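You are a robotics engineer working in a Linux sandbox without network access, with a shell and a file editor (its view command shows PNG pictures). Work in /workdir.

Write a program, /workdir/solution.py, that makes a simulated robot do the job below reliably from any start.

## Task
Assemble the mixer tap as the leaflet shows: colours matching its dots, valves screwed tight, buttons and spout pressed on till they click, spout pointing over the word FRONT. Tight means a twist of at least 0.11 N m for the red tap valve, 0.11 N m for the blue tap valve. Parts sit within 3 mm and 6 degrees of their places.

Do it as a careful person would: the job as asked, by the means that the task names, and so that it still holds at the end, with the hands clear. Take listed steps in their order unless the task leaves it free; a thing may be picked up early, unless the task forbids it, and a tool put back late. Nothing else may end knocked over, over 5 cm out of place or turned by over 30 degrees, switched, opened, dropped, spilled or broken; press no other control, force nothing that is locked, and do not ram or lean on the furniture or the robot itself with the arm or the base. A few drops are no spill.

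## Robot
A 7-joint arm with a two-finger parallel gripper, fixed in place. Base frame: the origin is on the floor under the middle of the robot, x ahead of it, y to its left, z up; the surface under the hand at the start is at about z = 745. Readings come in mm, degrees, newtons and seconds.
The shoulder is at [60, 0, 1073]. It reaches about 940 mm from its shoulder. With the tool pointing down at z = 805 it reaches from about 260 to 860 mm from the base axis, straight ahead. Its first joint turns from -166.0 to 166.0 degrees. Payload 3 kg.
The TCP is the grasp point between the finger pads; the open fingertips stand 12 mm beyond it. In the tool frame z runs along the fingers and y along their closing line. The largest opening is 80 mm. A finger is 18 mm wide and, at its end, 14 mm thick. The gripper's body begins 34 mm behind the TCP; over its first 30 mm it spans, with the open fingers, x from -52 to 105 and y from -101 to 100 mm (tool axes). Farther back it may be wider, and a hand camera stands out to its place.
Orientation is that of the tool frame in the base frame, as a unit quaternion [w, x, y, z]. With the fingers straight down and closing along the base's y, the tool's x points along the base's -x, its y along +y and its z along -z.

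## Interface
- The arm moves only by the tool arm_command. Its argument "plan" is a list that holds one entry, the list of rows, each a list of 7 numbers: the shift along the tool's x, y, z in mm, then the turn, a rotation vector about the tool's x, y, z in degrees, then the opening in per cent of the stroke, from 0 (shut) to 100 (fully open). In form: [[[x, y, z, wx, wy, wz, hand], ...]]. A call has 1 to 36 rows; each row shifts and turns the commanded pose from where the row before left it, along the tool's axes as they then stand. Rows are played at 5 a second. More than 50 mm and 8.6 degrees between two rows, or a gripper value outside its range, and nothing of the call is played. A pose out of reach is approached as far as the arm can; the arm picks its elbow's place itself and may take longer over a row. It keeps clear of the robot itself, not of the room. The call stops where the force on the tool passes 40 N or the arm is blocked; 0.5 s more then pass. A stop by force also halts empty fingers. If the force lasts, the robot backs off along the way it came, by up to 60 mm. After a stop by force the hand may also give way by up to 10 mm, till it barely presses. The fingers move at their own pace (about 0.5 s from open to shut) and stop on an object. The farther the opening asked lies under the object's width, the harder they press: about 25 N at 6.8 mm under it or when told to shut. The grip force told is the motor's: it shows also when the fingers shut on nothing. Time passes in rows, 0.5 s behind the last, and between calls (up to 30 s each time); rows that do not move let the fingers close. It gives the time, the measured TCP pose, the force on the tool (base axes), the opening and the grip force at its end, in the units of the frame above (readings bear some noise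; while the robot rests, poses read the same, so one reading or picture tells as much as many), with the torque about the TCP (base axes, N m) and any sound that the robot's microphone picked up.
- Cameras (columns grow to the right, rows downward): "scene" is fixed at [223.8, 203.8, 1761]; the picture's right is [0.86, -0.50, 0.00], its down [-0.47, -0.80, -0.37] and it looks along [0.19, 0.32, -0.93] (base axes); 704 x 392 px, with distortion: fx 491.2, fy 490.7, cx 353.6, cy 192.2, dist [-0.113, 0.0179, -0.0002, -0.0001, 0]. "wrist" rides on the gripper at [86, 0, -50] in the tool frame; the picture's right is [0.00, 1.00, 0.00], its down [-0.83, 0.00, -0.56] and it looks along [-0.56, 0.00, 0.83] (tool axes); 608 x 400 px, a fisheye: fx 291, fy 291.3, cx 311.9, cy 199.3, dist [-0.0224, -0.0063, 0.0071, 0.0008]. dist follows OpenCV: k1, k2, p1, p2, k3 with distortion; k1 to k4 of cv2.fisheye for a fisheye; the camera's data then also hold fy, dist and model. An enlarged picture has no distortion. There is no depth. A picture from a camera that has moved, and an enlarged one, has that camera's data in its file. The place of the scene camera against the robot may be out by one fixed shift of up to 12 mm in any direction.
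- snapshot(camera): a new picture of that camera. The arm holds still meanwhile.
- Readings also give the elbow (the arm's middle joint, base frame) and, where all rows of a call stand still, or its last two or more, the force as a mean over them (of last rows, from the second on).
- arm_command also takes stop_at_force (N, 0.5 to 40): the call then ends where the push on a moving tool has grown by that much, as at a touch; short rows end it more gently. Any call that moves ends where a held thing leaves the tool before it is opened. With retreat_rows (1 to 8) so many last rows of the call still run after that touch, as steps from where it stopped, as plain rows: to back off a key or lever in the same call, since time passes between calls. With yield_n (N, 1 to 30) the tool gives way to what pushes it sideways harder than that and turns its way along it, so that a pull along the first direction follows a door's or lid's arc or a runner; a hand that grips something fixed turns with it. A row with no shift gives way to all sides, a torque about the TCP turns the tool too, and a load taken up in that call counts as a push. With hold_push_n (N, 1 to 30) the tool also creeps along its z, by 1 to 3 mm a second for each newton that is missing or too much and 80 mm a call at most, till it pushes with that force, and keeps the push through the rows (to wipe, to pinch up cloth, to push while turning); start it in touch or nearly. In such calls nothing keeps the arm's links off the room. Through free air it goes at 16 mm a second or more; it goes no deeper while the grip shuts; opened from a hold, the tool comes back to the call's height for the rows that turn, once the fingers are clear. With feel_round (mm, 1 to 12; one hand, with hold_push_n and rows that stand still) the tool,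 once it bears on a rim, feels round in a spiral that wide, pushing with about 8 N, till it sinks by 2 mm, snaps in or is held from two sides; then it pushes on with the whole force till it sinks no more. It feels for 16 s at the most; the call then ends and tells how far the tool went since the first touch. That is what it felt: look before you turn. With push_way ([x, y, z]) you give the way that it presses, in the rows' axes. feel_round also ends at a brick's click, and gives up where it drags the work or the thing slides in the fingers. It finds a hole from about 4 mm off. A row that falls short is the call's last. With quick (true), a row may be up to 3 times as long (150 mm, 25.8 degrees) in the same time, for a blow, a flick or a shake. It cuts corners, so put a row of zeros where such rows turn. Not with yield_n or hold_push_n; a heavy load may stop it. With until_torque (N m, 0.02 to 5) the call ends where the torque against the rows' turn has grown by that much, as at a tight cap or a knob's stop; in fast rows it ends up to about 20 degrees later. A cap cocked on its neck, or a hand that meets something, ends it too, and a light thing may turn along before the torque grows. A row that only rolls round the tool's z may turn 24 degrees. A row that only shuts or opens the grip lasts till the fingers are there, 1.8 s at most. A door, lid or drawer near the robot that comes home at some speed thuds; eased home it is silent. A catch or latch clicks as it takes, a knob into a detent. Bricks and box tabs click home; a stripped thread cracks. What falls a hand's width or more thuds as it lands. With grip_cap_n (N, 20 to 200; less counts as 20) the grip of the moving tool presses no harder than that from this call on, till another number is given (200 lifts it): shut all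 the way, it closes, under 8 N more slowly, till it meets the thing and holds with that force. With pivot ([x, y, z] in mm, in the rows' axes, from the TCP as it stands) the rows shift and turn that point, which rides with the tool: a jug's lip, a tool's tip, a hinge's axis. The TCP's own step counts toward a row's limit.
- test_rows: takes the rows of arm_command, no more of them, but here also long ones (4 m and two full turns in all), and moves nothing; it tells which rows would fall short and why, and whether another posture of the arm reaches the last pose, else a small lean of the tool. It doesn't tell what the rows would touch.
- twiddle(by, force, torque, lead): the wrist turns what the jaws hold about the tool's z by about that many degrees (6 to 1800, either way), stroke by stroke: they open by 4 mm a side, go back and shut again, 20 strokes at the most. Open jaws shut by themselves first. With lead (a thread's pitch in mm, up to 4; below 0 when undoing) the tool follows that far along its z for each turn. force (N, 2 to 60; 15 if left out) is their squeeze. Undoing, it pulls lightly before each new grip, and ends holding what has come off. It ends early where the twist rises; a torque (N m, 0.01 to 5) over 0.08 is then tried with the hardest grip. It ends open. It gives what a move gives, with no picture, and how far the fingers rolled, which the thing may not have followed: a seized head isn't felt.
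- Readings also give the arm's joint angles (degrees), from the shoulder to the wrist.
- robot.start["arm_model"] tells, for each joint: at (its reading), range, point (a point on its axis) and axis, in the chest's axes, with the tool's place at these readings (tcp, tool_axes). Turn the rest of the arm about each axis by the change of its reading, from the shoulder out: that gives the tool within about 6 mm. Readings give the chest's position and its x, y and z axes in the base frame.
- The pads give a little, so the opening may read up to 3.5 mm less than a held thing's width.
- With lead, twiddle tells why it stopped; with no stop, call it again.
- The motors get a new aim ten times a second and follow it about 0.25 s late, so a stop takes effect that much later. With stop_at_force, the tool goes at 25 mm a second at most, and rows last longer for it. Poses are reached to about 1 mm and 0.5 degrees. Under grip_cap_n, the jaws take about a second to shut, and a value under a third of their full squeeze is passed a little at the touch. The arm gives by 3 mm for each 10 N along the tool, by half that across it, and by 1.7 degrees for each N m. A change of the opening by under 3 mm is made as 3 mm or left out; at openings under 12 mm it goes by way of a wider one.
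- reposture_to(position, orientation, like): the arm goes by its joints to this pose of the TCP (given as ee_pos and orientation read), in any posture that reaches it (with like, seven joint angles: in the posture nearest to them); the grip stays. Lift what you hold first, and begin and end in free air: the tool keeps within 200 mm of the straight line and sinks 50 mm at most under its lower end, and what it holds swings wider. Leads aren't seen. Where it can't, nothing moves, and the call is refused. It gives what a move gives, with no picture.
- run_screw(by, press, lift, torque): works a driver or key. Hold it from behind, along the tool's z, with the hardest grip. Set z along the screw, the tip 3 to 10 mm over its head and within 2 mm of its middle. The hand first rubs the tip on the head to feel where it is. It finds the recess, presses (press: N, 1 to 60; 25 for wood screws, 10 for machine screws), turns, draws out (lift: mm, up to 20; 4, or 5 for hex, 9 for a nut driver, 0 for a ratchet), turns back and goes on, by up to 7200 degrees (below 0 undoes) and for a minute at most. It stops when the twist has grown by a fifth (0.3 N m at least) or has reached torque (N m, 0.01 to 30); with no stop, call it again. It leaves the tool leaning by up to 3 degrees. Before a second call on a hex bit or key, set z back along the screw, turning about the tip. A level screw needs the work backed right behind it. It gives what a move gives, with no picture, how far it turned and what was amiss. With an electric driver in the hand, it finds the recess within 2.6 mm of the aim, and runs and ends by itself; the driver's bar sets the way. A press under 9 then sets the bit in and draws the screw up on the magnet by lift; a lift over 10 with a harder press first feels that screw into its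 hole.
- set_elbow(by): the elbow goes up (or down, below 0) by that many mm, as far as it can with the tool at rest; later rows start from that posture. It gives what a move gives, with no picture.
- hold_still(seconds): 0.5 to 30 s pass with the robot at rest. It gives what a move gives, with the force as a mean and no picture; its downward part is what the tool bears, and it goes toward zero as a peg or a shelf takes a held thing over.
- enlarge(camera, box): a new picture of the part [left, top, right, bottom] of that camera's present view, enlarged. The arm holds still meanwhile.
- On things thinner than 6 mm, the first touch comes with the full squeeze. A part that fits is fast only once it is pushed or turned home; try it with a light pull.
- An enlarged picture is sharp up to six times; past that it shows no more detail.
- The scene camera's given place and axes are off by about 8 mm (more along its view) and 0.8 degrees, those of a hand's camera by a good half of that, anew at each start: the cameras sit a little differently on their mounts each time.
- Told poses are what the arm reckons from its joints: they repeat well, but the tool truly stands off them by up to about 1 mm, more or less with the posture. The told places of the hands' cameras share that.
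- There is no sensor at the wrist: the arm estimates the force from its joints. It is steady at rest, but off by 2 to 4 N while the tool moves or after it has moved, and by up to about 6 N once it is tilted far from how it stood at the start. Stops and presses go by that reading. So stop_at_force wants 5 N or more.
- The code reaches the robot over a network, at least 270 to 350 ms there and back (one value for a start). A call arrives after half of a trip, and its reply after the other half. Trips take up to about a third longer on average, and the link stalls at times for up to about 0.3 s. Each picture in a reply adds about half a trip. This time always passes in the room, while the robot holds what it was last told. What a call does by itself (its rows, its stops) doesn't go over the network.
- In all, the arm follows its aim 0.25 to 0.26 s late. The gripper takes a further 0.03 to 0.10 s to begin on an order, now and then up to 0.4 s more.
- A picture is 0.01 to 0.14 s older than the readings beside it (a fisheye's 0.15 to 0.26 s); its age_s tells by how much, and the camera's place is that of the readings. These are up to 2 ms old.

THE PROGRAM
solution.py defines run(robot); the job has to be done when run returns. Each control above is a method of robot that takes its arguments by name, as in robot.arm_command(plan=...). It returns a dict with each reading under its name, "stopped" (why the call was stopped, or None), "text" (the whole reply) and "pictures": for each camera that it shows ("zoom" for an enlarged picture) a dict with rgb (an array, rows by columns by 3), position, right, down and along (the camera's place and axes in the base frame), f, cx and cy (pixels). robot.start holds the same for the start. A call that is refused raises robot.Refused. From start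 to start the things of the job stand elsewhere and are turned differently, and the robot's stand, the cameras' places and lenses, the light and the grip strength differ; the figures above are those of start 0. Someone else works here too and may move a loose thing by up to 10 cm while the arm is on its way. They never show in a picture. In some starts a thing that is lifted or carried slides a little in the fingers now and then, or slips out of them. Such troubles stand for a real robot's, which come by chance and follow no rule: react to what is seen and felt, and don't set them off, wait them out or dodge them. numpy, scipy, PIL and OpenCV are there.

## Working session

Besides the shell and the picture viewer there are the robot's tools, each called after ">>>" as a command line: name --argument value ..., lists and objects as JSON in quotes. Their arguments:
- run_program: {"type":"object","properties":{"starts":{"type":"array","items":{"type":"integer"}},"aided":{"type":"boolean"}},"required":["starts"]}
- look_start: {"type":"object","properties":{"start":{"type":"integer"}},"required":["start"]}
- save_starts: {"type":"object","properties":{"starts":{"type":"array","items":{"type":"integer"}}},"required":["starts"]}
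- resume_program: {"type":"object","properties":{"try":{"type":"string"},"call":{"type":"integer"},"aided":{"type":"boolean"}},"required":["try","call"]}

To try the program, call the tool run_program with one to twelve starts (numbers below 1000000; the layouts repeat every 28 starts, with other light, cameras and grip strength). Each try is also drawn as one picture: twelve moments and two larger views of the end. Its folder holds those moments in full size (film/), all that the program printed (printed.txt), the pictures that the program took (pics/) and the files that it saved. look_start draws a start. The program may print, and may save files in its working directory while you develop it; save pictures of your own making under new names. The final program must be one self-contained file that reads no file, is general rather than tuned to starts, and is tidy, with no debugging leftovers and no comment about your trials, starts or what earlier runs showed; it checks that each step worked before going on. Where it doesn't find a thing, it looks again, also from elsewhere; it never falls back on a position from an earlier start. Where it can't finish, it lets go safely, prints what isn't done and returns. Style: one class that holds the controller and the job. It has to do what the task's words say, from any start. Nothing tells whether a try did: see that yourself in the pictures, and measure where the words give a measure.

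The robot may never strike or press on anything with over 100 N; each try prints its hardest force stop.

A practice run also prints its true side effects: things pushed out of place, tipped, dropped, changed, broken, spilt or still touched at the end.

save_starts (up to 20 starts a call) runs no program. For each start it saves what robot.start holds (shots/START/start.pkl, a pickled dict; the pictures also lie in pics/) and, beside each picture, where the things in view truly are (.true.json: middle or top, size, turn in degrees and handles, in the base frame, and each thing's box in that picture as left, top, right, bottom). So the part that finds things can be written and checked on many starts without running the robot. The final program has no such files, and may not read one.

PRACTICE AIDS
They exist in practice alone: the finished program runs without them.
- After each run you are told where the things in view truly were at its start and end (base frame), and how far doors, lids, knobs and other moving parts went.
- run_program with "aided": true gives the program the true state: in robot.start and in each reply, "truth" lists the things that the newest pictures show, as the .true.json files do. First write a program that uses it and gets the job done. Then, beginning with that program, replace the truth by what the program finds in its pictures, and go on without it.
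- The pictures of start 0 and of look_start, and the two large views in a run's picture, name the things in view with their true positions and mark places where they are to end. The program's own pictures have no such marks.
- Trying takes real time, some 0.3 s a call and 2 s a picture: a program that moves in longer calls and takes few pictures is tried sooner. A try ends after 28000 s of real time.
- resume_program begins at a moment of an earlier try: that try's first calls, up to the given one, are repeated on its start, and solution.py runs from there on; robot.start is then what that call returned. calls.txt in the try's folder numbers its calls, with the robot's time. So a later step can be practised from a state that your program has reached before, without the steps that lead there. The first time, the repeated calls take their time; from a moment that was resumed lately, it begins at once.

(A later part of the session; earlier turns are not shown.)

>>> run_program --starts '[1,4,5,15]' --aided true

```text
start 1: the program ran to its end; ended at 1005 s after 377 calls; force stops 0; side effects: none; picture: runs/023_start1/film.png
truly, at the start (base frame, mm): tap shroud middle [294.0, 686.0, 784.0], turned -38.0 degrees; cross handle middle [782.0, 150.0, 781.0], turned -41.0 degrees; tap shroud middle [231.0, 736.0, 784.0], turned -38.0 degrees; cross handle middle [845.0, 222.0, 781.0], turned -41.0 degrees; red tap valve middle [254.0, 635.0, 788.0], turned -38.0 degrees; red index button middle [269.0, 783.0, 778.0], turned -38.0 degrees; blue tap valve middle [191.0, 685.0, 788.0], turned -38.0 degrees; blue index button middle [331.0, 733.0, 778.0], turned -38.0 degrees; tap spout middle [749.0, 257.0, 819.0], turned -41.0 degrees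; tap body middle [537.0, 403.0, 780.0], turned -45.0 degrees; mixer tap leaflet middle [655.0, 640.0, 878.0], turned -47.0 degrees; spout holder middle [788.0, 225.0, 781.0], turned -41.0 degrees
truly, at the end (base frame, mm): tap shroud middle [474.0, 466.0, 820.0], turned -64.0 degrees; cross handle middle [473.0, 466.0, 842.0], turned -45.0 degrees; tap shroud middle [600.0, 339.0, 820.0], turned -71.0 degrees; cross handle middle [601.0, 339.0, 842.0], turned -44.0 degrees; red index button middle [473.0, 466.0, 858.0], turned -67.0 degrees; blue index button middle [601.0, 339.0, 858.0], turned -61.0 degrees; tap spout middle [490.0, 356.0, 862.0], turned -45.0 degrees; tap body middle [537.0, 403.0, 780.0], turned -45.0 degrees; mixer tap leaflet middle [655.0, 640.0, 878.0], turned -47.0 degrees; spout holder middle [782.0, 227.0, 781.0], turned -45.0 degrees
truly, parts that move: vice handle turns from 0 (shut) to 4900 (open) degrees: 0 at the start, 0 to 0 on the way, 0 at the end; vice jaw slides from -2 (shut) to 55 (open) mm: -2 at the start, -2 to -2 on the way, -2 at the end
The tap is assembled.

start 4: the program ran to its end; ended at 922 s after 312 calls; force stops 0; side effects: none; picture: runs/023_start4/film.png
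truly, at the start (base frame, mm): tap shroud middle [256.0, 707.0, 784.0], turned -45.0 degrees; cross handle middle [714.0, 205.0, 781.0], turned -45.0 degrees; tap shroud middle [199.0, 764.0, 784.0], turned -45.0 degrees; cross handle middle [781.0, 272.0, 781.0], turned -45.0 degrees; red tap valve middle [210.0, 661.0, 788.0], turned -45.0 degrees; red index button middle [242.0, 806.0, 778.0], turned -45.0 degrees; blue tap valve middle [153.0, 718.0, 788.0], turned -45.0 degrees; blue index button middle [298.0, 749.0, 778.0], turned -45.0 degrees; tap spout middle [689.0, 314.0, 819.0], turned -45.0 degrees
truly, at the end (base frame, mm): tap shroud middle [439.0, 501.0, 820.0], turned -80.0 degrees; cross handle middle [439.0, 502.0, 842.0], turned -44.0 degrees; tap shroud middle [566.0, 375.0, 820.0], turned -83.0 degrees; cross handle middle [727.0, 300.0, 781.0], turned 131.0 degrees; red tap valve middle [438.0, 502.0, 824.0], turned 15.0 degrees; red index button middle [242.0, 806.0, 778.0], turned -45.0 degrees; blue tap valve middle [566.0, 375.0, 824.0], turned -17.0 degrees; blue index button middle [298.0, 749.0, 778.0], turned -45.0 degrees; tap spout middle [689.0, 314.0, 819.0], turned -45.0 degrees; spout holder middle [725.0, 279.0, 781.0], turned -45.0 degrees; tap body middle [502.0, 438.0, 780.0], turned -45.0 degrees
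truly, parts that move: vice handle turns from 0 (shut) to 4900 (open) degrees: 0 at the start, 0 to 0 on the way, 0 at the end; vice jaw slides from -2 (shut) to 55 (open) mm: -2 at the start, -2 to -2 on the way, -2 at the end
Trying again: the red side's shroud is not where it was seen.
Trying again: the red side's shroud slipped out of the fingers.
Trying again: the red side's shroud slipped out of the fingers.
Trying again: the red side's handle did not come free.
Trying again: the blue side's handle slipped out of the fingers.
Trying again: the hand can't get at the blue side's handle.
Trying again: the hand can't get at the blue side's handle.
Trying again: the hand can't get at the blue side's handle.
Trying again: the hand can't get at the blue side's handle.
Trying again: the hand can't get at the blue side's handle.
Trying again: the hand can't get at the blue side's handle.
Trying again: the hand can't get at the blue side's handle.
Trying again: the hand can't get at the blue side's handle.
Trying again: the hand can't get at the blue side's handle.
Trying again: the hand can't get at the blue side's handle.
Trying again: the hand can't get at the blue side's handle.
Trying again: the hand can't get at the blue side's handle.
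Trying again: the hand can't get at the blue side's handle.
Giving up: the blue side's handle could not be fitted.
Not done: blue side's handle, red button, blue button, spout.

start 5: the program ran to its end; ended at 1433 s after 473 calls; force stops 0; side effects: none; picture: runs/023_start5/film.png
truly, at the start (base frame, mm): tap shroud middle [280.0, 740.0, 784.0], turned -36.0 degrees; cross handle middle [750.0, 240.0, 781.0], turned -45.0 degrees; tap shroud middle [215.0, 787.0, 784.0], turned -36.0 degrees; cross handle middle [817.0, 308.0, 781.0], turned -45.0 degrees; red tap valve middle [242.0, 687.0, 788.0], turned -36.0 degrees; red index button middle [250.0, 836.0, 778.0], turned -36.0 degrees; blue tap valve middle [177.0, 734.0, 788.0], turned -36.0 degrees; blue index button middle [315.0, 789.0, 778.0], turned -36.0 degrees; tap spout middle [724.0, 349.0, 819.0], turned -45.0 degrees
truly, at the end (base frame, mm): tap shroud middle [474.0, 537.0, 820.0], turned -65.0 degrees; cross handle middle [474.0, 537.0, 842.0], turned -46.0 degrees; tap shroud middle [601.0, 409.0, 820.0], turned -66.0 degrees; cross handle middle [600.0, 409.0, 842.0], turned -46.0 degrees; red index button middle [474.0, 537.0, 858.0], turned -66.0 degrees; blue index button middle [601.0, 410.0, 858.0], turned -60.0 degrees; tap spout middle [490.0, 427.0, 862.0], turned -46.0 degrees; tap body middle [537.0, 474.0, 780.0], turned -45.0 degrees; mixer tap leaflet middle [640.0, 740.0, 878.0], turned -49.0 degrees; spout holder middle [755.0, 318.0, 781.0], turned -49.0 degrees
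truly, parts that move: vice handle turns from 0 (shut) to 4900 (open) degrees: 0 at the start, 0 to 0 on the way, 0 at the end; vice jaw slides from -2 (shut) to 55 (open) mm: -2 at the start, -2 to -2 on the way, -2 at the end
Trying again: the blue side's shroud slipped out of the fingers.
While looking for the blue side's shroud: the arm was stopped on its way: out of reach.
Trying again: the blue side's shroud is not where it was seen.
While looking for the blue side's shroud: the arm was stopped on its way: out of reach.
While looking for the spout: a place to look at is out of reach.
Trying again: the spout is not where it was seen.
The tap is assembled.

start 15: the program ran to its end; ended at 1263 s after 396 calls; force stops 0; side effects: none; picture: runs/023_start15/film.png
truly, at the start (base frame, mm): tap shroud middle [743.0, 229.0, 784.0], turned -81.0 degrees; cross handle middle [700.0, -460.0, 781.0], turned -90.0 degrees; tap shroud middle [730.0, 308.0, 784.0], turned -81.0 degrees; cross handle middle [795.0, -460.0, 781.0], turned -90.0 degrees; red tap valve middle [679.0, 219.0, 788.0], turned -81.0 degrees; red index button middle [790.0, 318.0, 778.0], turned -81.0 degrees; blue tap valve middle [666.0, 298.0, 788.0], turned -81.0 degrees; blue index button middle [803.0, 239.0, 778.0], turned -81.0 degrees; tap spout middle [759.0, -365.0, 819.0], turned -90.0 degrees
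truly, at the end (base frame, mm): tap shroud middle [714.0, -55.0, 820.0], turned -100.0 degrees; cross handle middle [715.0, -54.0, 842.0], turned 180.0 degrees; tap shroud middle [715.0, -235.0, 820.0], turned -106.0 degrees; cross handle middle [714.0, -235.0, 842.0], turned -1.0 degrees; red index button middle [715.0, -55.0, 858.0], turned -104.0 degrees; blue index button middle [715.0, -235.0, 858.0], turned -101.0 degrees; tap spout middle [583.0, -386.0, 775.0], turned 43.0 degrees; spout holder middle [748.0, -399.0, 781.0], turned -99.0 degrees; tap body middle [715.0, -145.0, 780.0], turned -90.0 degrees
truly, parts that move: vice handle turns from 0 (shut) to 4900 (open) degrees: 0 at the start, 0 to 0 on the way, 0 at the end; vice jaw slides from -2 (shut) to 55 (open) mm: -2 at the start, -2 to -2 on the way, -2 at the end
Trying again: the blue side's handle slipped out of the fingers.
Trying again: the arm was stopped on its way: out of reach.
While setting a part down: the arm was stopped on its way: out of reach.
Trying again: the hand can't get at the spout.
Trying again: the arm was stopped on its way: out of reach.
While setting a part down: the arm was stopped on its way: out of reach.
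Trying again: the hand can't get at the spout.
Trying again: the hand can't get at the spout.
Trying again: the hand can't get at the spout.
Trying again: the hand can't get at the spout.
Trying again: the hand can't get at the spout.
Trying again: the hand can't get at the spout.
Trying again: the hand can't get at the spout.
Trying again: the hand can't get at the spout.
Trying again: the hand can't get at the spout.
Trying again: the hand can't get at the spout.
Giving up: the spout could not be fitted.
Not done: spout.
```

```bash
cd /workdir && cut -c1-210 runs/023_start1/log.txt | grep -v " scan \| view \| boards \| near \| both \| aside\| press " | head -80; grep " aside" runs/023_start1/log.txt | awk '{printf "%s%s%s %s | ", $3,$4,"",$5}' | head -c 1500
```

```text
   2.6 body [[[564.78, 432.56, 731.04], 0.06], [[547.9, 413.48, 745.63], 0.23], [[546.71, 418.78, 741.32], 0.31], [[535.77, 403.54, 746.35], 0.69]]
   7.5 fingers 0.76 v001
  24.9 calibrated [-2.12, 0.81, 1.67, 0.23, -0.05, -0.25] [537.15, 402.93, 745.29] 44.95 0.11
  33.9 stock [-0.08, -1.6, 0.0] -0.02 0.68 v008 <tap body [537.0, 403.0, 780.0] y-45.0 t0>
  64.9 width 18.4 lean 0.0 yaw -55.07
  75.3 held [0.4, -0.04, 20.74] was [0.0, 0.0, 20.5] [0.13, -0.51, 0.97] 0.63 v015 <red tap valve [473.0, 468.0, 859.0] y16.0 t0>
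  75.3 target [-0.32, -0.18, 0.0] 0.64 v016 <tap body [537.0, 403.0, 780.0] y-45.0 t0>
  83.2 lower 5.77 [0.0, 0.7, -1.2]
       !! 158.2 twiddle stopped: the twist at the wrist rose to the torque asked for [473.7, 466.5, 829.9] [-0.7, 0.7, 0.7] 30.3
 158.2 twiddle the twist at the wrist rose to the torque asked for [473.7, 466.5, 829.9] 1084.0
 168.6 seat [0.03, -0.05, 0.33] [0.08, 0.03, 0.57] 0.65 v017 <red tap valve [473.0, 466.0, 824.0] y16.0 t0> v018 <red tap valve [473.0, 466.0, 824.0] y16.0 t0>
 168.6 DONE red valve 206 MB
 174.7 stock [0.62, -1.47, 0.0] 0.11 0.64 v019 <tap body [537.0, 403.0, 780.0] y-45.0 t0>
 202.7 width 18.4 lean 0.0 yaw -51.6
 213.8 held [0.02, 0.07, 21.43] was [-0.0, 0.0, 20.5] [-0.27, -0.11, -0.73] 0.58 v025 <blue tap valve [600.0, 339.0, 858.0] y15.0 t0>
 213.8 target [0.31, -0.05, 0.0] 0.64 v026 <tap body [537.0, 403.0, 780.0] y-45.0 t0>
 221.9 lower 5.98 [-0.7, -1.0, 0.9]
       !! 296.4 twiddle stopped: the twist at the wrist rose to the torque asked for [600.9, 339.2, 830.7] [0.0, -1.4, 1.2] 29.2
 296.4 twiddle the twist at the wrist rose to the torque asked for [600.9, 339.2, 830.7] 1084.0
 306.6 seat [-0.11, 0.3, 0.13] [-0.0, -0.17, -0.46] 0.63 v027 <blue tap valve [601.0, 339.0, 824.0] y15.0 t0> v028 <blue tap valve [601.0, 339.0, 824.0] y15.0 t0>
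 306.6 DONE blue valve 206 MB
 314.1 stock [-0.16, -1.36, 0.0] -0.03 0.59 v029 <tap body [537.0, 403.0, 780.0] y-45.0 t0>
 338.3 width 32.3 lean 0.0 yaw 26.22
 346.6 held [0.05, 0.01, 23.34] was [0.0, -0.0, 23.0] [0.38, -0.17, -0.0] 0.65 v034 <tap shroud [474.0, 466.0, 890.0] y-64.0 t0>
 346.6 target [-0.36, -0.24, 0.0] 0.64 v035 <tap body [537.0, 403.0, 780.0] y-45.0 t0>
 359.1 lower 0.17 [-0.2, -1.1, 1.8]
 366.3 seat [0.54, -0.33, 0.35] [0.11, -0.99, -71.09] 0.72 v036 <tap shroud [474.0, 466.0, 820.0] y-64.0 t0> v037 <tap shroud [474.0, 466.0, 820.0] y-64.0 t0>
 366.3 DONE red side's shroud 206 MB
 372.0 stock [0.05, -1.18, 0.0] 0.11 0.54 v038 <tap body [537.0, 403.0, 780.0] y-45.0 t0>
 395.7 width 33.0 lean 0.0 yaw 31.95
 405.1 held [-0.04, -0.01, 23.07] was [0.0, 0.0, 23.0] [0.32, -0.06, -0.0] 0.66 v043 <tap shroud [600.0, 339.0, 891.0] y-70.0 t1>
 405.1 target [-0.09, 0.23, 0.0] 0.65 v044 <tap body [537.0, 403.0, 780.0] y-45.0 t0>
 417.7 lower 0.34 [-1.3, -1.5, -0.8]
 425.1 seat [-0.31, 0.39, 0.09] [-0.15, -0.28, -77.07] 0.64 v045 <tap shroud [600.0, 339.0, 820.0] y-70.0 t0> v046 <tap shroud [600.0, 339.0, 820.0] y-70.0 t0>
 425.1 DONE blue side's shroud 206 MB
 432.5 stock [0.1, -0.99, 0.0] 0.08 0.54 v047 <tap body [537.0, 403.0, 780.0] y-45.0 t0>
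 465.4 width 57.1 lean 0.0 yaw -86.17
 474.4 held [-1.02, 0.06, 13.37] was [-0.0, -0.0, 13.0] [-0.46, 0.29, 0.42] 0.57 v051 <cross handle [472.0, 465.0, 883.0] y45.0 t0>
 474.4 target [0.13, -0.22, 0.0] 0.63 v052 <tap body [537.0, 403.0, 780.0] y-45.0 t0>
 483.6 lower 0.14 [0.1, -1.7, -1.1]
 491.1 seat [-0.01, 0.39, -0.02] [-0.59, -0.51, 90.29] 0.61 v053 <cross handle [473.0, 466.0, 842.0] y45.0 t0> v054 <cross handle [473.0, 466.0, 842.0] y45.0 t0>
 502.1 width 57.1 lean 0.0 yaw -89.75
 507.9 held [-1.16, 0.01, 13.18] was [0.05, -0.09, 13.0] [0.3, 0.45, 0.04] 0.56 v056 <cross handle [472.0, 465.0, 883.0] y135.0 t0>
 507.9 target [0.04, 0.12, 0.0] 0.59 v057 <tap body [537.0, 403.0, 780.0] y-45.0 t0>
 516.8 lower -0.17 [-0.4, -0.9, 0.4]
 524.0 seat [0.27, 0.11, 0.09] [-0.85, 0.04, 179.28] 0.6 v058 <red tap valve [473.0, 466.0, 824.0] y16.0 t0> v059 <red tap valve [473.0, 466.0, 824.0] y16.0 t0>
 535.5 width 57.1 lean 0.0 yaw -90.68
 541.4 held [-0.04, 0.03, 13.46] was [0.04, -0.12, 13.0] [0.27, -0.6, 0.8] 0.58 v061 <cross handle [472.0, 466.0, 883.0] y-135.0 t0>
 541.4 target [0.04, 0.17, 0.0] 0.6 v062 <tap body [537.0, 403.0, 780.0] y-45.0 t0>
 550.3 lower -0.15 [-0.2, -1.0, 0.4]
 557.7 seat [0.22, 0.53, 0.0] [0.54, -0.65, -89.92] 0.6 v063 <cross handle [473.0, 467.0, 842.0] y-135.0 t0> v064 <cross handle [473.0, 467.0, 842.0] y-135.0 t0>
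 568.5 width 57.1 lean 0.0 yaw -89.64
 574.2 held [-0.1, -0.01, 13.27] was [0.07, -0.11, 13.0] [-0.14, -0.26, 0.06] 0.57 v066 <cross handle [472.0, 466.0, 884.0] y-46.0 t0>
 574.2 target [0.09, -0.08, 0.0] 0.64 v067 <tap body [537.0, 403.0, 780.0] y-45.0 t0>
 582.1 lower 22.64 [-0.9, -0.6, -0.3]
 586.7 lower 0.34 [0.2, -1.7, 0.7]
 594.4 seat [-0.12, 0.32, 0.01] [0.23, -0.45, -0.74] 0.6 v068 <cross handle [473.0, 466.0, 842.0] y-45.0 t0> v069 <cross handle [473.0, 466.0, 842.0] y-45.0 t0>
 594.4 DONE red side's handle 206 MB
 600.1 stock [-0.04, -1.58, 0.0] 0.0 0.47 v070 <tap body [537.0, 403.0, 780.0] y-45.0 t0>
 628.5 width 21.1 lean 0.0 yaw 3.9
 631.0 slid [-24.77, -24.73, 0.0] 35.0
 640.2 stock [-0.15, -0.8, 0.0] -0.18 0.48 v074 <tap body [537.0, 403.0, 780.0] y-45.0 t0>
 672.8 width 57.1 lean 0.0 yaw -83.9
 681.9 held [-0.55, 0.06, 13.07] was [0.0, 0.0, 13.0] [-0.1, 0.2, -0.5] 0.57 v078 <tap shroud [600.0, 339.0, 820.0] y-70.0 t0>
 681.9 target [0.05, 0.05, 0.0] 0.53 v079 <tap body [537.0, 403.0, 780.0] y-45.0 t0>
 691.0 lower -0.06 [-2.4, -2.2, 0.8]
 698.7 seat [0.61, 0.25, 0.26] [-0.83, -0.32, 89.64] 0.57 v080 <cross handle [601.0, 340.0, 842.0] y45.0 t0> v081 <cross handle [601.0, 340.0, 842.0] y45.0 t0>
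 710.0 width 57.1 lean 0.0 yaw -90.4
 715.9 held [-0.39, 0.1, 13.03] was [0.1, -0.14, 13.0] [1.04, 0.01, -0.31] 0.57 v083 <cross handle [601.0, 339.0, 886.0] y135.0 t0>
 715.9 target [-0.01, 0.2, 0.0] 0.54 v084 <tap body [537.0, 403.0, 780.0] y-45.0 t0>
 724.9 lower -0.13 [-2.0, -0.8, 0.9]
 732.7 seat [0.27, -0.41, 0.06] [-0.58, 0.47, 179.72] 0.59 v085 <cross handle [601.0, 339.0, 842.0] y135.0 t0> v086 <cross handle [601.0, 339.0, 842.0] y135.0 t0>
 743.9 width 57.1 lean 0.0 yaw -90.36
 749.7 held [-0.14, -0.0, 13.49] was [0.1, -0.13, 13.0] [-0.2, -0.28, 0.03] 0.56 v088 <blue tap valve [601.0, 339.0, 824.0] y15.0 t0>
 749.7 target [0.02, -0.14, 0.0] 0.52 v089 <tap body [537.0, 403.0, 780.0] y-45.0 t0>
 757.5 lower 22.82 [-2.1, -1.3, 2.1]
 762.1 lower -0.38 [-0.9, -0.4, -0.2]
 769.3 seat [0.33, -0.07, -0.02] [0.05, -0.57, -89.48] 0.59 v090 <cross handle [601.0, 339.0, 842.0] y-135.0 t0> v091 <cross handle [601.0, 339.0, 842.0] y-135.0 t0>
 780.1 width 57.1 lean 0.0 yaw -89.72
 785.8 held [-0.81, 0.04, 13.5] was [0.09, -0.16, 13.0] [-0.84, -0.16, 0.44] 0.56 v093 <cross handle [600.0, 338.0, 883.0] y-45.0 t0>
[0.77,-1.32] 35.47 | [-0.37,-0.12] 27.27 | [-0.13,0.18] 19.87 | [0.14,0.6] 34.28 | [-0.16,-0.8] 26.48 | [0.24,0.3] 20.98 | [-1.0,-0.49] 69.07 | [0.7,0.01] 61.57 | [-0.6,0.61] 53.37 | [1.5,-0.39] 29.57 | [0.25,-0.24] 70.44 | [0.25,-0.14] 61.24 | [-0.35,0.16] 54.34 | [-0.85,0.06] 28.84 | [1.41,0.94] 40.94 | [-0.49,0.04] 33.84 | [0.43,-0.35] 27.54 | [1.74,1.14] 41.23 | [0.02,0.53] 33.93 | [0.04,0.04] 27.43 | [1.23,0.95] 41.05 | [-0.07,0.15] 34.05 | [-0.07,-0.15] 27.35 | [1.52,0.77] 41.14 | [-0.28,0.17] 34.44 | [-0.78,-0.33] 26.94 | [0.44,0.06] 43.14 | [-0.26,0.76] 34.74 | [0.14,-0.44] 26.64 | [-0.67,0.07] 43.57 | [0.64,-0.46] 34.27 | [-0.26,0.24] 26.97 | [-0.75,-0.83] 43.21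 | [0.09,0.62] 33.12 | [-0.11,-0.28] 27.22 | [0.48,0.93] 40.5 | [-0.21,-0.09] 34.6 | [-0.18,0.02] 26.41 | [-1.67,-0.85] 28.8 | [0.23,-0.15] 19.0 | [0.13,-0.35] 12.5 | [0.02,-0.02] 26.74 | [-0.48,0.18] 19.44 | [-0.38,0.18] 11.54 | [-0.16,-1.19] 35.96 | [-0.16,0.31] 26.96 | [-0.06,-0.09] 19.96 | 
```

```bash
cd /workdir && cut -c1-260 runs/023_start4/log.txt | grep -v " scan \| view \| boards \| aside\| press " | sed -n '/DONE blue valve/,$p' | head -100
```

```text
 322.9 DONE blue valve 205 MB
 330.8 stock [-0.33, -1.53, 0.0] 0.47 0.55 v029 <tap body [502.0, 438.0, 780.0] y-45.0 t0>
 349.5 near [4.08, 2.95, 0.0] 0.11 v033 <valve holder [224.0, 732.0, 758.0] y-45.0 t0>
 349.5 TROUBLE the red side's shroud is not where it was seen
 363.1 near [0.47, 0.25, 0.0] 0.61 v037 <tap shroud [193.0, 687.0, 784.0] y-41.0 t0>
 363.1 both [193.04, 686.17, 770.29] 0.0 [0.0, 0.0, 1.0] 0.6
 369.4 width 33.3 lean 0.0 yaw 33.99
       !! 375.1 arm_command heard: thud [372.4, 549.5, 928.0] [0.3, 0.7, 2.4] 0.0
       !! 375.1 arm_command stopped in row 13: the held thing left the tool; the commanded pose is now the measured one [372.4, 549.5, 928.0] [0.3, 0.7, 2.4] 0.0
 375.1 TROUBLE the red side's shroud slipped out of the fingers
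 384.5 stock [0.15, -0.12, 0.0] -0.29 0.54 v038 <tap body [502.0, 438.0, 780.0] y-45.0 t0>
 384.5 changes [[25.35, [303.97, 574.94, 752.9]], [20.86, [243.07, 714.91, 752.9]], [24.1, [243.04, 760.16, 752.9]], [2.3, [45.23, 465.88, 752.9]], [3.97, [571.37, 395.5, 752.9]], [1.8, [451.07, 532.61, 752.9]], [1.83, [453.93, 484.52, 752.9]]]
 393.1 around [303.97, 574.94, 752.9] [[[309.83, 592.17, 743.86], [0.01, -0.0, 1.0], 0.49], [[308.37, 591.32, 765.4], [0.07, 0.36, -0.93], 0.4]] v039 <tap shroud [310.0, 593.0, 758.0] y-55.0 t0>
 398.3 stray [309.75, 592.22, 745.93] [-0.0, 0.0, 1.0] 0.49 True False v040 <tap shroud [310.0, 593.0, 758.0] y-55.0 t0>
 406.8 near [0.49, 0.18, -0.86] 0.6 v041 <tap shroud [310.0, 593.0, 758.0] y-55.0 t0>
 406.8 both [310.16, 592.39, 745.16] -0.0 [0.01, -0.0, 1.0] 0.44
 413.2 width 33.3 lean 0.0 yaw 22.07
       !! 417.0 arm_command stopped in row 4: the held thing left the tool; the commanded pose is now the measured one [309.2, 592.2, 885.9] [0.6, -0.5, 1.7] 0.0
 417.0 TROUBLE the red side's shroud slipped out of the fingers
 426.4 stock [0.53, -0.23, 0.0] 0.0 0.56 v042 <tap body [502.0, 438.0, 780.0] y-45.0 t0>
 426.4 changes [[25.48, [305.38, 573.53, 752.9]], [20.8, [243.07, 714.91, 752.9]], [23.97, [244.46, 758.75, 752.9]], [15.19, [513.62, 9.39, 752.9]], [2.49, [-39.69, 584.63, 752.9]], [6.47, [534.55, 463.36, 752.9]], [4.75, [574.19, 398.33, 752.9]], [4.11, [626.
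 435.1 around [305.38, 573.53, 752.9] [[[310.92, 591.43, 743.64], [0.01, -0.0, 1.0], 0.47], [[306.95, 590.97, 773.07], [0.19, 0.35, -0.92], 0.38], [[301.94, 594.49, 744.73], [0.92, -0.1, -0.37], 0.25], [[319.95, 591.05, 744.03], [-0.99, -0.01, -0.14], 0.25]] v
 440.7 stray [310.85, 591.47, 744.68] [0.0, 0.0, 1.0] 0.51 True False v044 <tap shroud [311.0, 592.0, 758.0] y-58.0 t0>
 449.7 near [0.17, -0.0, 0.22] 0.6 v045 <tap shroud [311.0, 592.0, 758.0] y-58.0 t0>
 449.7 both [311.1, 591.51, 745.07] 0.0 [0.0, -0.0, 1.0] 0.59
 456.0 width 33.0 lean 0.0 yaw 21.96
 463.8 held [0.18, -0.01, 23.06] was [0.02, -0.05, 23.0] [0.24, -0.09, 0.0] 0.62 v046 <tap shroud [439.0, 500.0, 890.0] y-80.0 t0>
 463.8 target [-0.13, 1.1, 0.0] 0.59 v047 <tap body [502.0, 438.0, 780.0] y-45.0 t0>
 476.6 lower 0.25 [0.1, 0.3, 2.4]
 484.0 seat [0.24, -0.93, 0.44] [-0.03, -0.39, -67.0] 0.66 v048 <tap shroud [439.0, 501.0, 820.0] y-80.0 t0> v049 <tap shroud [439.0, 501.0, 820.0] y-80.0 t0>
 484.0 DONE red side's shroud 205 MB
 489.7 stock [-0.06, -1.64, 0.0] 0.24 0.53 v050 <tap body [502.0, 438.0, 780.0] y-45.0 t0>
 507.9 near [0.31, -0.01, 0.0] 0.6 v054 <tap shroud [199.0, 764.0, 784.0] y-45.0 t0>
 507.9 both [199.35, 762.87, 770.91] 0.0 [0.0, 0.0, 1.0] 0.54
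 513.4 width 33.0 lean 0.0 yaw 34.38
 522.7 held [0.69, -0.05, 23.11] was [0.0, 0.0, 23.0] [0.53, 0.23, 0.0] 0.61 v055 <tap shroud [568.0, 372.0, 891.0] y-83.0 t0>
 522.7 target [-0.04, 1.6, 0.0] 0.5 v056 <tap body [502.0, 438.0, 780.0] y-45.0 t0>
 535.7 lower 0.29 [-0.3, 0.3, 1.5]
 543.2 seat [0.28, -0.69, 0.41] [-0.12, -0.16, -79.64] 0.67 v057 <tap shroud [566.0, 375.0, 820.0] y-83.0 t0> v058 <tap shroud [566.0, 375.0, 820.0] y-83.0 t0>
 543.2 DONE blue side's shroud 205 MB
 548.9 stock [-0.07, -1.77, 0.0] 0.09 0.5 v059 <tap body [502.0, 438.0, 780.0] y-45.0 t0>
 577.0 near [0.6, -0.3, 0.0] 0.53 v062 <cross handle [714.0, 205.0, 781.0] y-45.0 t0>
 577.0 both [713.59, 204.93, 772.28] 44.7 [0.0, 0.0, 1.0] 0.53
 583.3 width 57.3 lean 0.0 yaw -90.57
 592.7 held [-0.26, 0.03, 12.83] was [0.0, 0.0, 13.0] [-0.25, 0.07, 0.82] 0.51 v063 <tap shroud [439.0, 501.0, 820.0] y-80.0 t0>
 592.7 target [0.56, 0.57, 0.0] 0.48 v064 <tap body [502.0, 438.0, 780.0] y-45.0 t0>
 601.8 lower 1.18 [-1.5, -2.9, 2.8]
 609.4 seat [0.48, -0.21, 0.27] [-0.8, -0.62, 90.34] 0.53 v065 <cross handle [439.0, 502.0, 842.0] y46.0 t0> v066 <cross handle [439.0, 502.0, 842.0] y46.0 t0>
 614.5 near [-0.65, 0.84, -1.11] 0.55 v067 <red tap valve [438.0, 502.0, 824.0] y15.0 t0>
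 614.5 both [439.07, 501.65, 834.37] 135.57 [-0.01, -0.01, 1.0] 0.52
 620.9 width 57.3 lean 0.0 yaw -89.71
 626.5 held [-0.25, 0.03, 13.47] was [0.05, -0.18, 13.0] [0.92, -0.12, 0.54] 0.51 v068 <cross handle [440.0, 501.0, 885.0] y135.0 t0>
 626.5 target [0.04, -0.36, 0.0] 0.48 v069 <tap body [502.0, 438.0, 780.0] y-45.0 t0>
 635.8 lower 0.83 [-0.1, 0.1, 2.1]
 643.6 seat [0.65, -0.17, 0.34] [-0.02, -0.68, -179.75] 0.53 v070 <tap shroud [439.0, 501.0, 820.0] y-80.0 t0> v071 <tap shroud [439.0, 501.0, 820.0] y-80.0 t0>
 648.8 near [-1.09, 1.26, -1.31] 0.55 v072 <red tap valve [438.0, 502.0, 824.0] y15.0 t0>
 648.8 both [439.2, 501.45, 834.47] -134.54 [-0.01, 0.01, 1.0] 0.52
 655.2 width 57.3 lean 0.0 yaw -89.81
       !! 657.2 arm_command stopped in row 6: the held thing left the tool; the commanded pose is now the measured one [438.2, 501.6, 873.0] [1.2, 0.6, 2.3] 4.8
 659.8 TROUBLE the red side's handle did not come free
 667.1 seat [0.88, 0.11, 0.32] [1.12, -0.12, -179.78] 0.52 v073 <cross handle [439.0, 502.0, 842.0] y136.0 t0> v074 <cross handle [439.0, 502.0, 842.0] y136.0 t0>
 672.6 near [-0.84, 0.84, -1.05] 0.55 v075 <red tap valve [438.0, 502.0, 824.0] y15.0 t0>
 672.6 both [439.07, 501.72, 834.38] -134.63 [-0.01, -0.0, 1.0] 0.51
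 679.0 width 57.3 lean 0.0 yaw -89.9
 684.7 held [-0.11, 0.05, 13.57] was [0.1, -0.13, 13.0] [0.01, -0.83, 0.91] 0.5 v076 <tap shroud [439.0, 501.0, 820.0] y-80.0 t0>
 684.7 target [0.2, 0.22, 0.0] 0.5 v077 <tap body [502.0, 438.0, 780.0] y-45.0 t0>
 693.9 lower -0.07 [1.0, -1.2, 2.2]
 701.5 seat [0.5, 0.11, 0.28] [0.49, -0.52, -89.98] 0.53 v078 <cross handle [439.0, 502.0, 842.0] y-134.0 t0> v079 <cross handle [439.0, 502.0, 842.0] y-134.0 t0>
 707.2 near [-0.88, 0.82, -1.13] 0.56 v080 <red tap valve [438.0, 502.0, 824.0] y15.0 t0>
 707.2 both [438.93, 501.68, 834.27] -44.88 [-0.01, -0.0, 1.0] 0.53
 713.3 width 57.3 lean 0.0 yaw -90.15
 719.0 held [-0.11, 0.1, 13.73] was [0.08, -0.14, 13.0] [-1.07, -0.1, 0.48] 0.49 v081 <tap shroud [439.0, 501.0, 820.0] y-80.0 t0>
 719.0 target [0.07, 0.01, 0.0] 0.48 v082 <tap body [502.0, 438.0, 780.0] y-45.0 t0>
 728.2 lower -0.12 [0.2, -0.2, 1.6]
 735.9 seat [0.3, -0.14, 0.39] [-0.2, -0.08, -0.16] 0.54 v083 <tap shroud [439.0, 501.0, 820.0] y-80.0 t0> v084 <tap shroud [439.0, 501.0, 820.0] y-80.0 t0>
 735.9 DONE red side's handle 205 MB
 743.8 stock [-0.45, -1.94, 0.0] -0.31 0.43 v085 <tap body [502.0, 438.0, 780.0] y-45.0 t0>
 770.9 near [0.41, 0.21, 0.0] 0.54 v088 <cross handle [781.0, 272.0, 781.0] y-45.0 t0>
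 770.9 both [781.04, 271.93, 772.71] 44.86 [0.0, 0.0, 1.0] 0.5
 776.9 width 57.3 lean 0.0 yaw -90.1
       !! 782.9 arm_command heard: thud [662.2, 326.9, 918.0] [0.4, 0.0, 3.1] 0.0
       !! 782.9 arm_command stopped in row 14: the held thing left the tool; the commanded pose is now the measured one [662.2, 326.9, 918.0] [0.4, 0.0, 3.1] 0.0
 782.9 TROUBLE the blue side's handle slipped out of the fingers
 791.3 stock [-0.48, 0.89, 0.0] -0.19 0.46 v089 <tap body [502.0, 438.0, 780.0] y-45.0 t0>
 791.3 changes [[36.58, [734.07, 297.29, 752.9]], [15.78, [578.27, -107.08, 752.9]], [17.28, [714.01, -141.11, 752.9]], [7.97, [816.07, 251.98, 752.9]], [4.42, [541.8, 393.57, 752.9]], [2.88, [789.26, 360.9, 752.9]], [2.0, [520.34, -12.3, 752.9]], [3.15, [531.
 799.2 around [734.07, 297.29, 752.9] [[[726.24, 300.03, 770.17], [0.02, -0.01, 1.0], 0.41]] v090 <cross handle [727.0, 300.0, 781.0] y131.0 t180>
 803.7 stray [726.36, 300.32, 772.75] [0.01, 0.01, 1.0] 0.4 True False v091 <cross handle [727.0, 300.0, 781.0] y131.0 t180>
 803.7 TROUBLE the hand can't get at the blue side's handle
 806.8 around [726.41, 300.38, 753.0] [[[726.93, 299.2, 769.12], [0.02, -0.0, 1.0], 0.39], [[727.11, 298.36, 768.14], [0.01, 0.03, 1.0], 0.32]] v092 <cross handle [727.0, 300.0, 781.0] y131.0 t180>
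 811.2 stray [725.88, 301.94, 769.04] [-0.0, -0.01, 1.0] 0.31 True False v093 <cross handle [727.0, 300.0, 781.0] y131.0 t180>
 811.2 TROUBLE the hand can't get at the blue side's handle
 814.6 around [725.85, 301.89, 753.0] [[[726.57, 299.39, 769.78], [0.02, -0.01, 1.0], 0.4], [[726.83, 298.31, 768.47], [0.01, 0.04, 1.0], 0.32]] v094 <cross handle [727.0, 300.0, 781.0] y131.0 t180>
 819.3 stray [726.18, 301.32, 769.72] [-0.0, 0.0, 1.0] 0.33 True False v095 <cross handle [727.0, 300.0, 781.0] y131.0 t180>
 819.3 TROUBLE the hand can't get at the blue side's handle
 822.7 around [726.17, 301.33, 753.0] [[[726.79, 299.23, 768.96], [0.01, -0.0, 1.0], 0.41], [[726.33, 299.73, 768.01], [0.05, -0.06, 1.0], 0.35]] v096 <cross handle [727.0, 300.0, 781.0] y131.0 t180>
 827.5 stray [726.55, 300.81, 770.86] [-0.01, 0.0, 1.0] 0.34 True False v097 <cross handle [727.0, 300.0, 781.0] y131.0 t180>
 827.5 TROUBLE the hand can't get at the blue side's handle
 830.8 around [726.48, 300.83, 753.0] [[[727.0, 299.28, 768.26], [0.01, 0.0, 1.0], 0.41]] v098 <cross handle [727.0, 300.0, 781.0] y131.0 t180>
 835.2 stray [726.34, 301.57, 769.61] [-0.0, 0.0, 1.0] 0.35 True False v099 <cross handle [727.0, 300.0, 781.0] y131.0 t180>
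 835.2 TROUBLE the hand can't get at the blue side's handle
```

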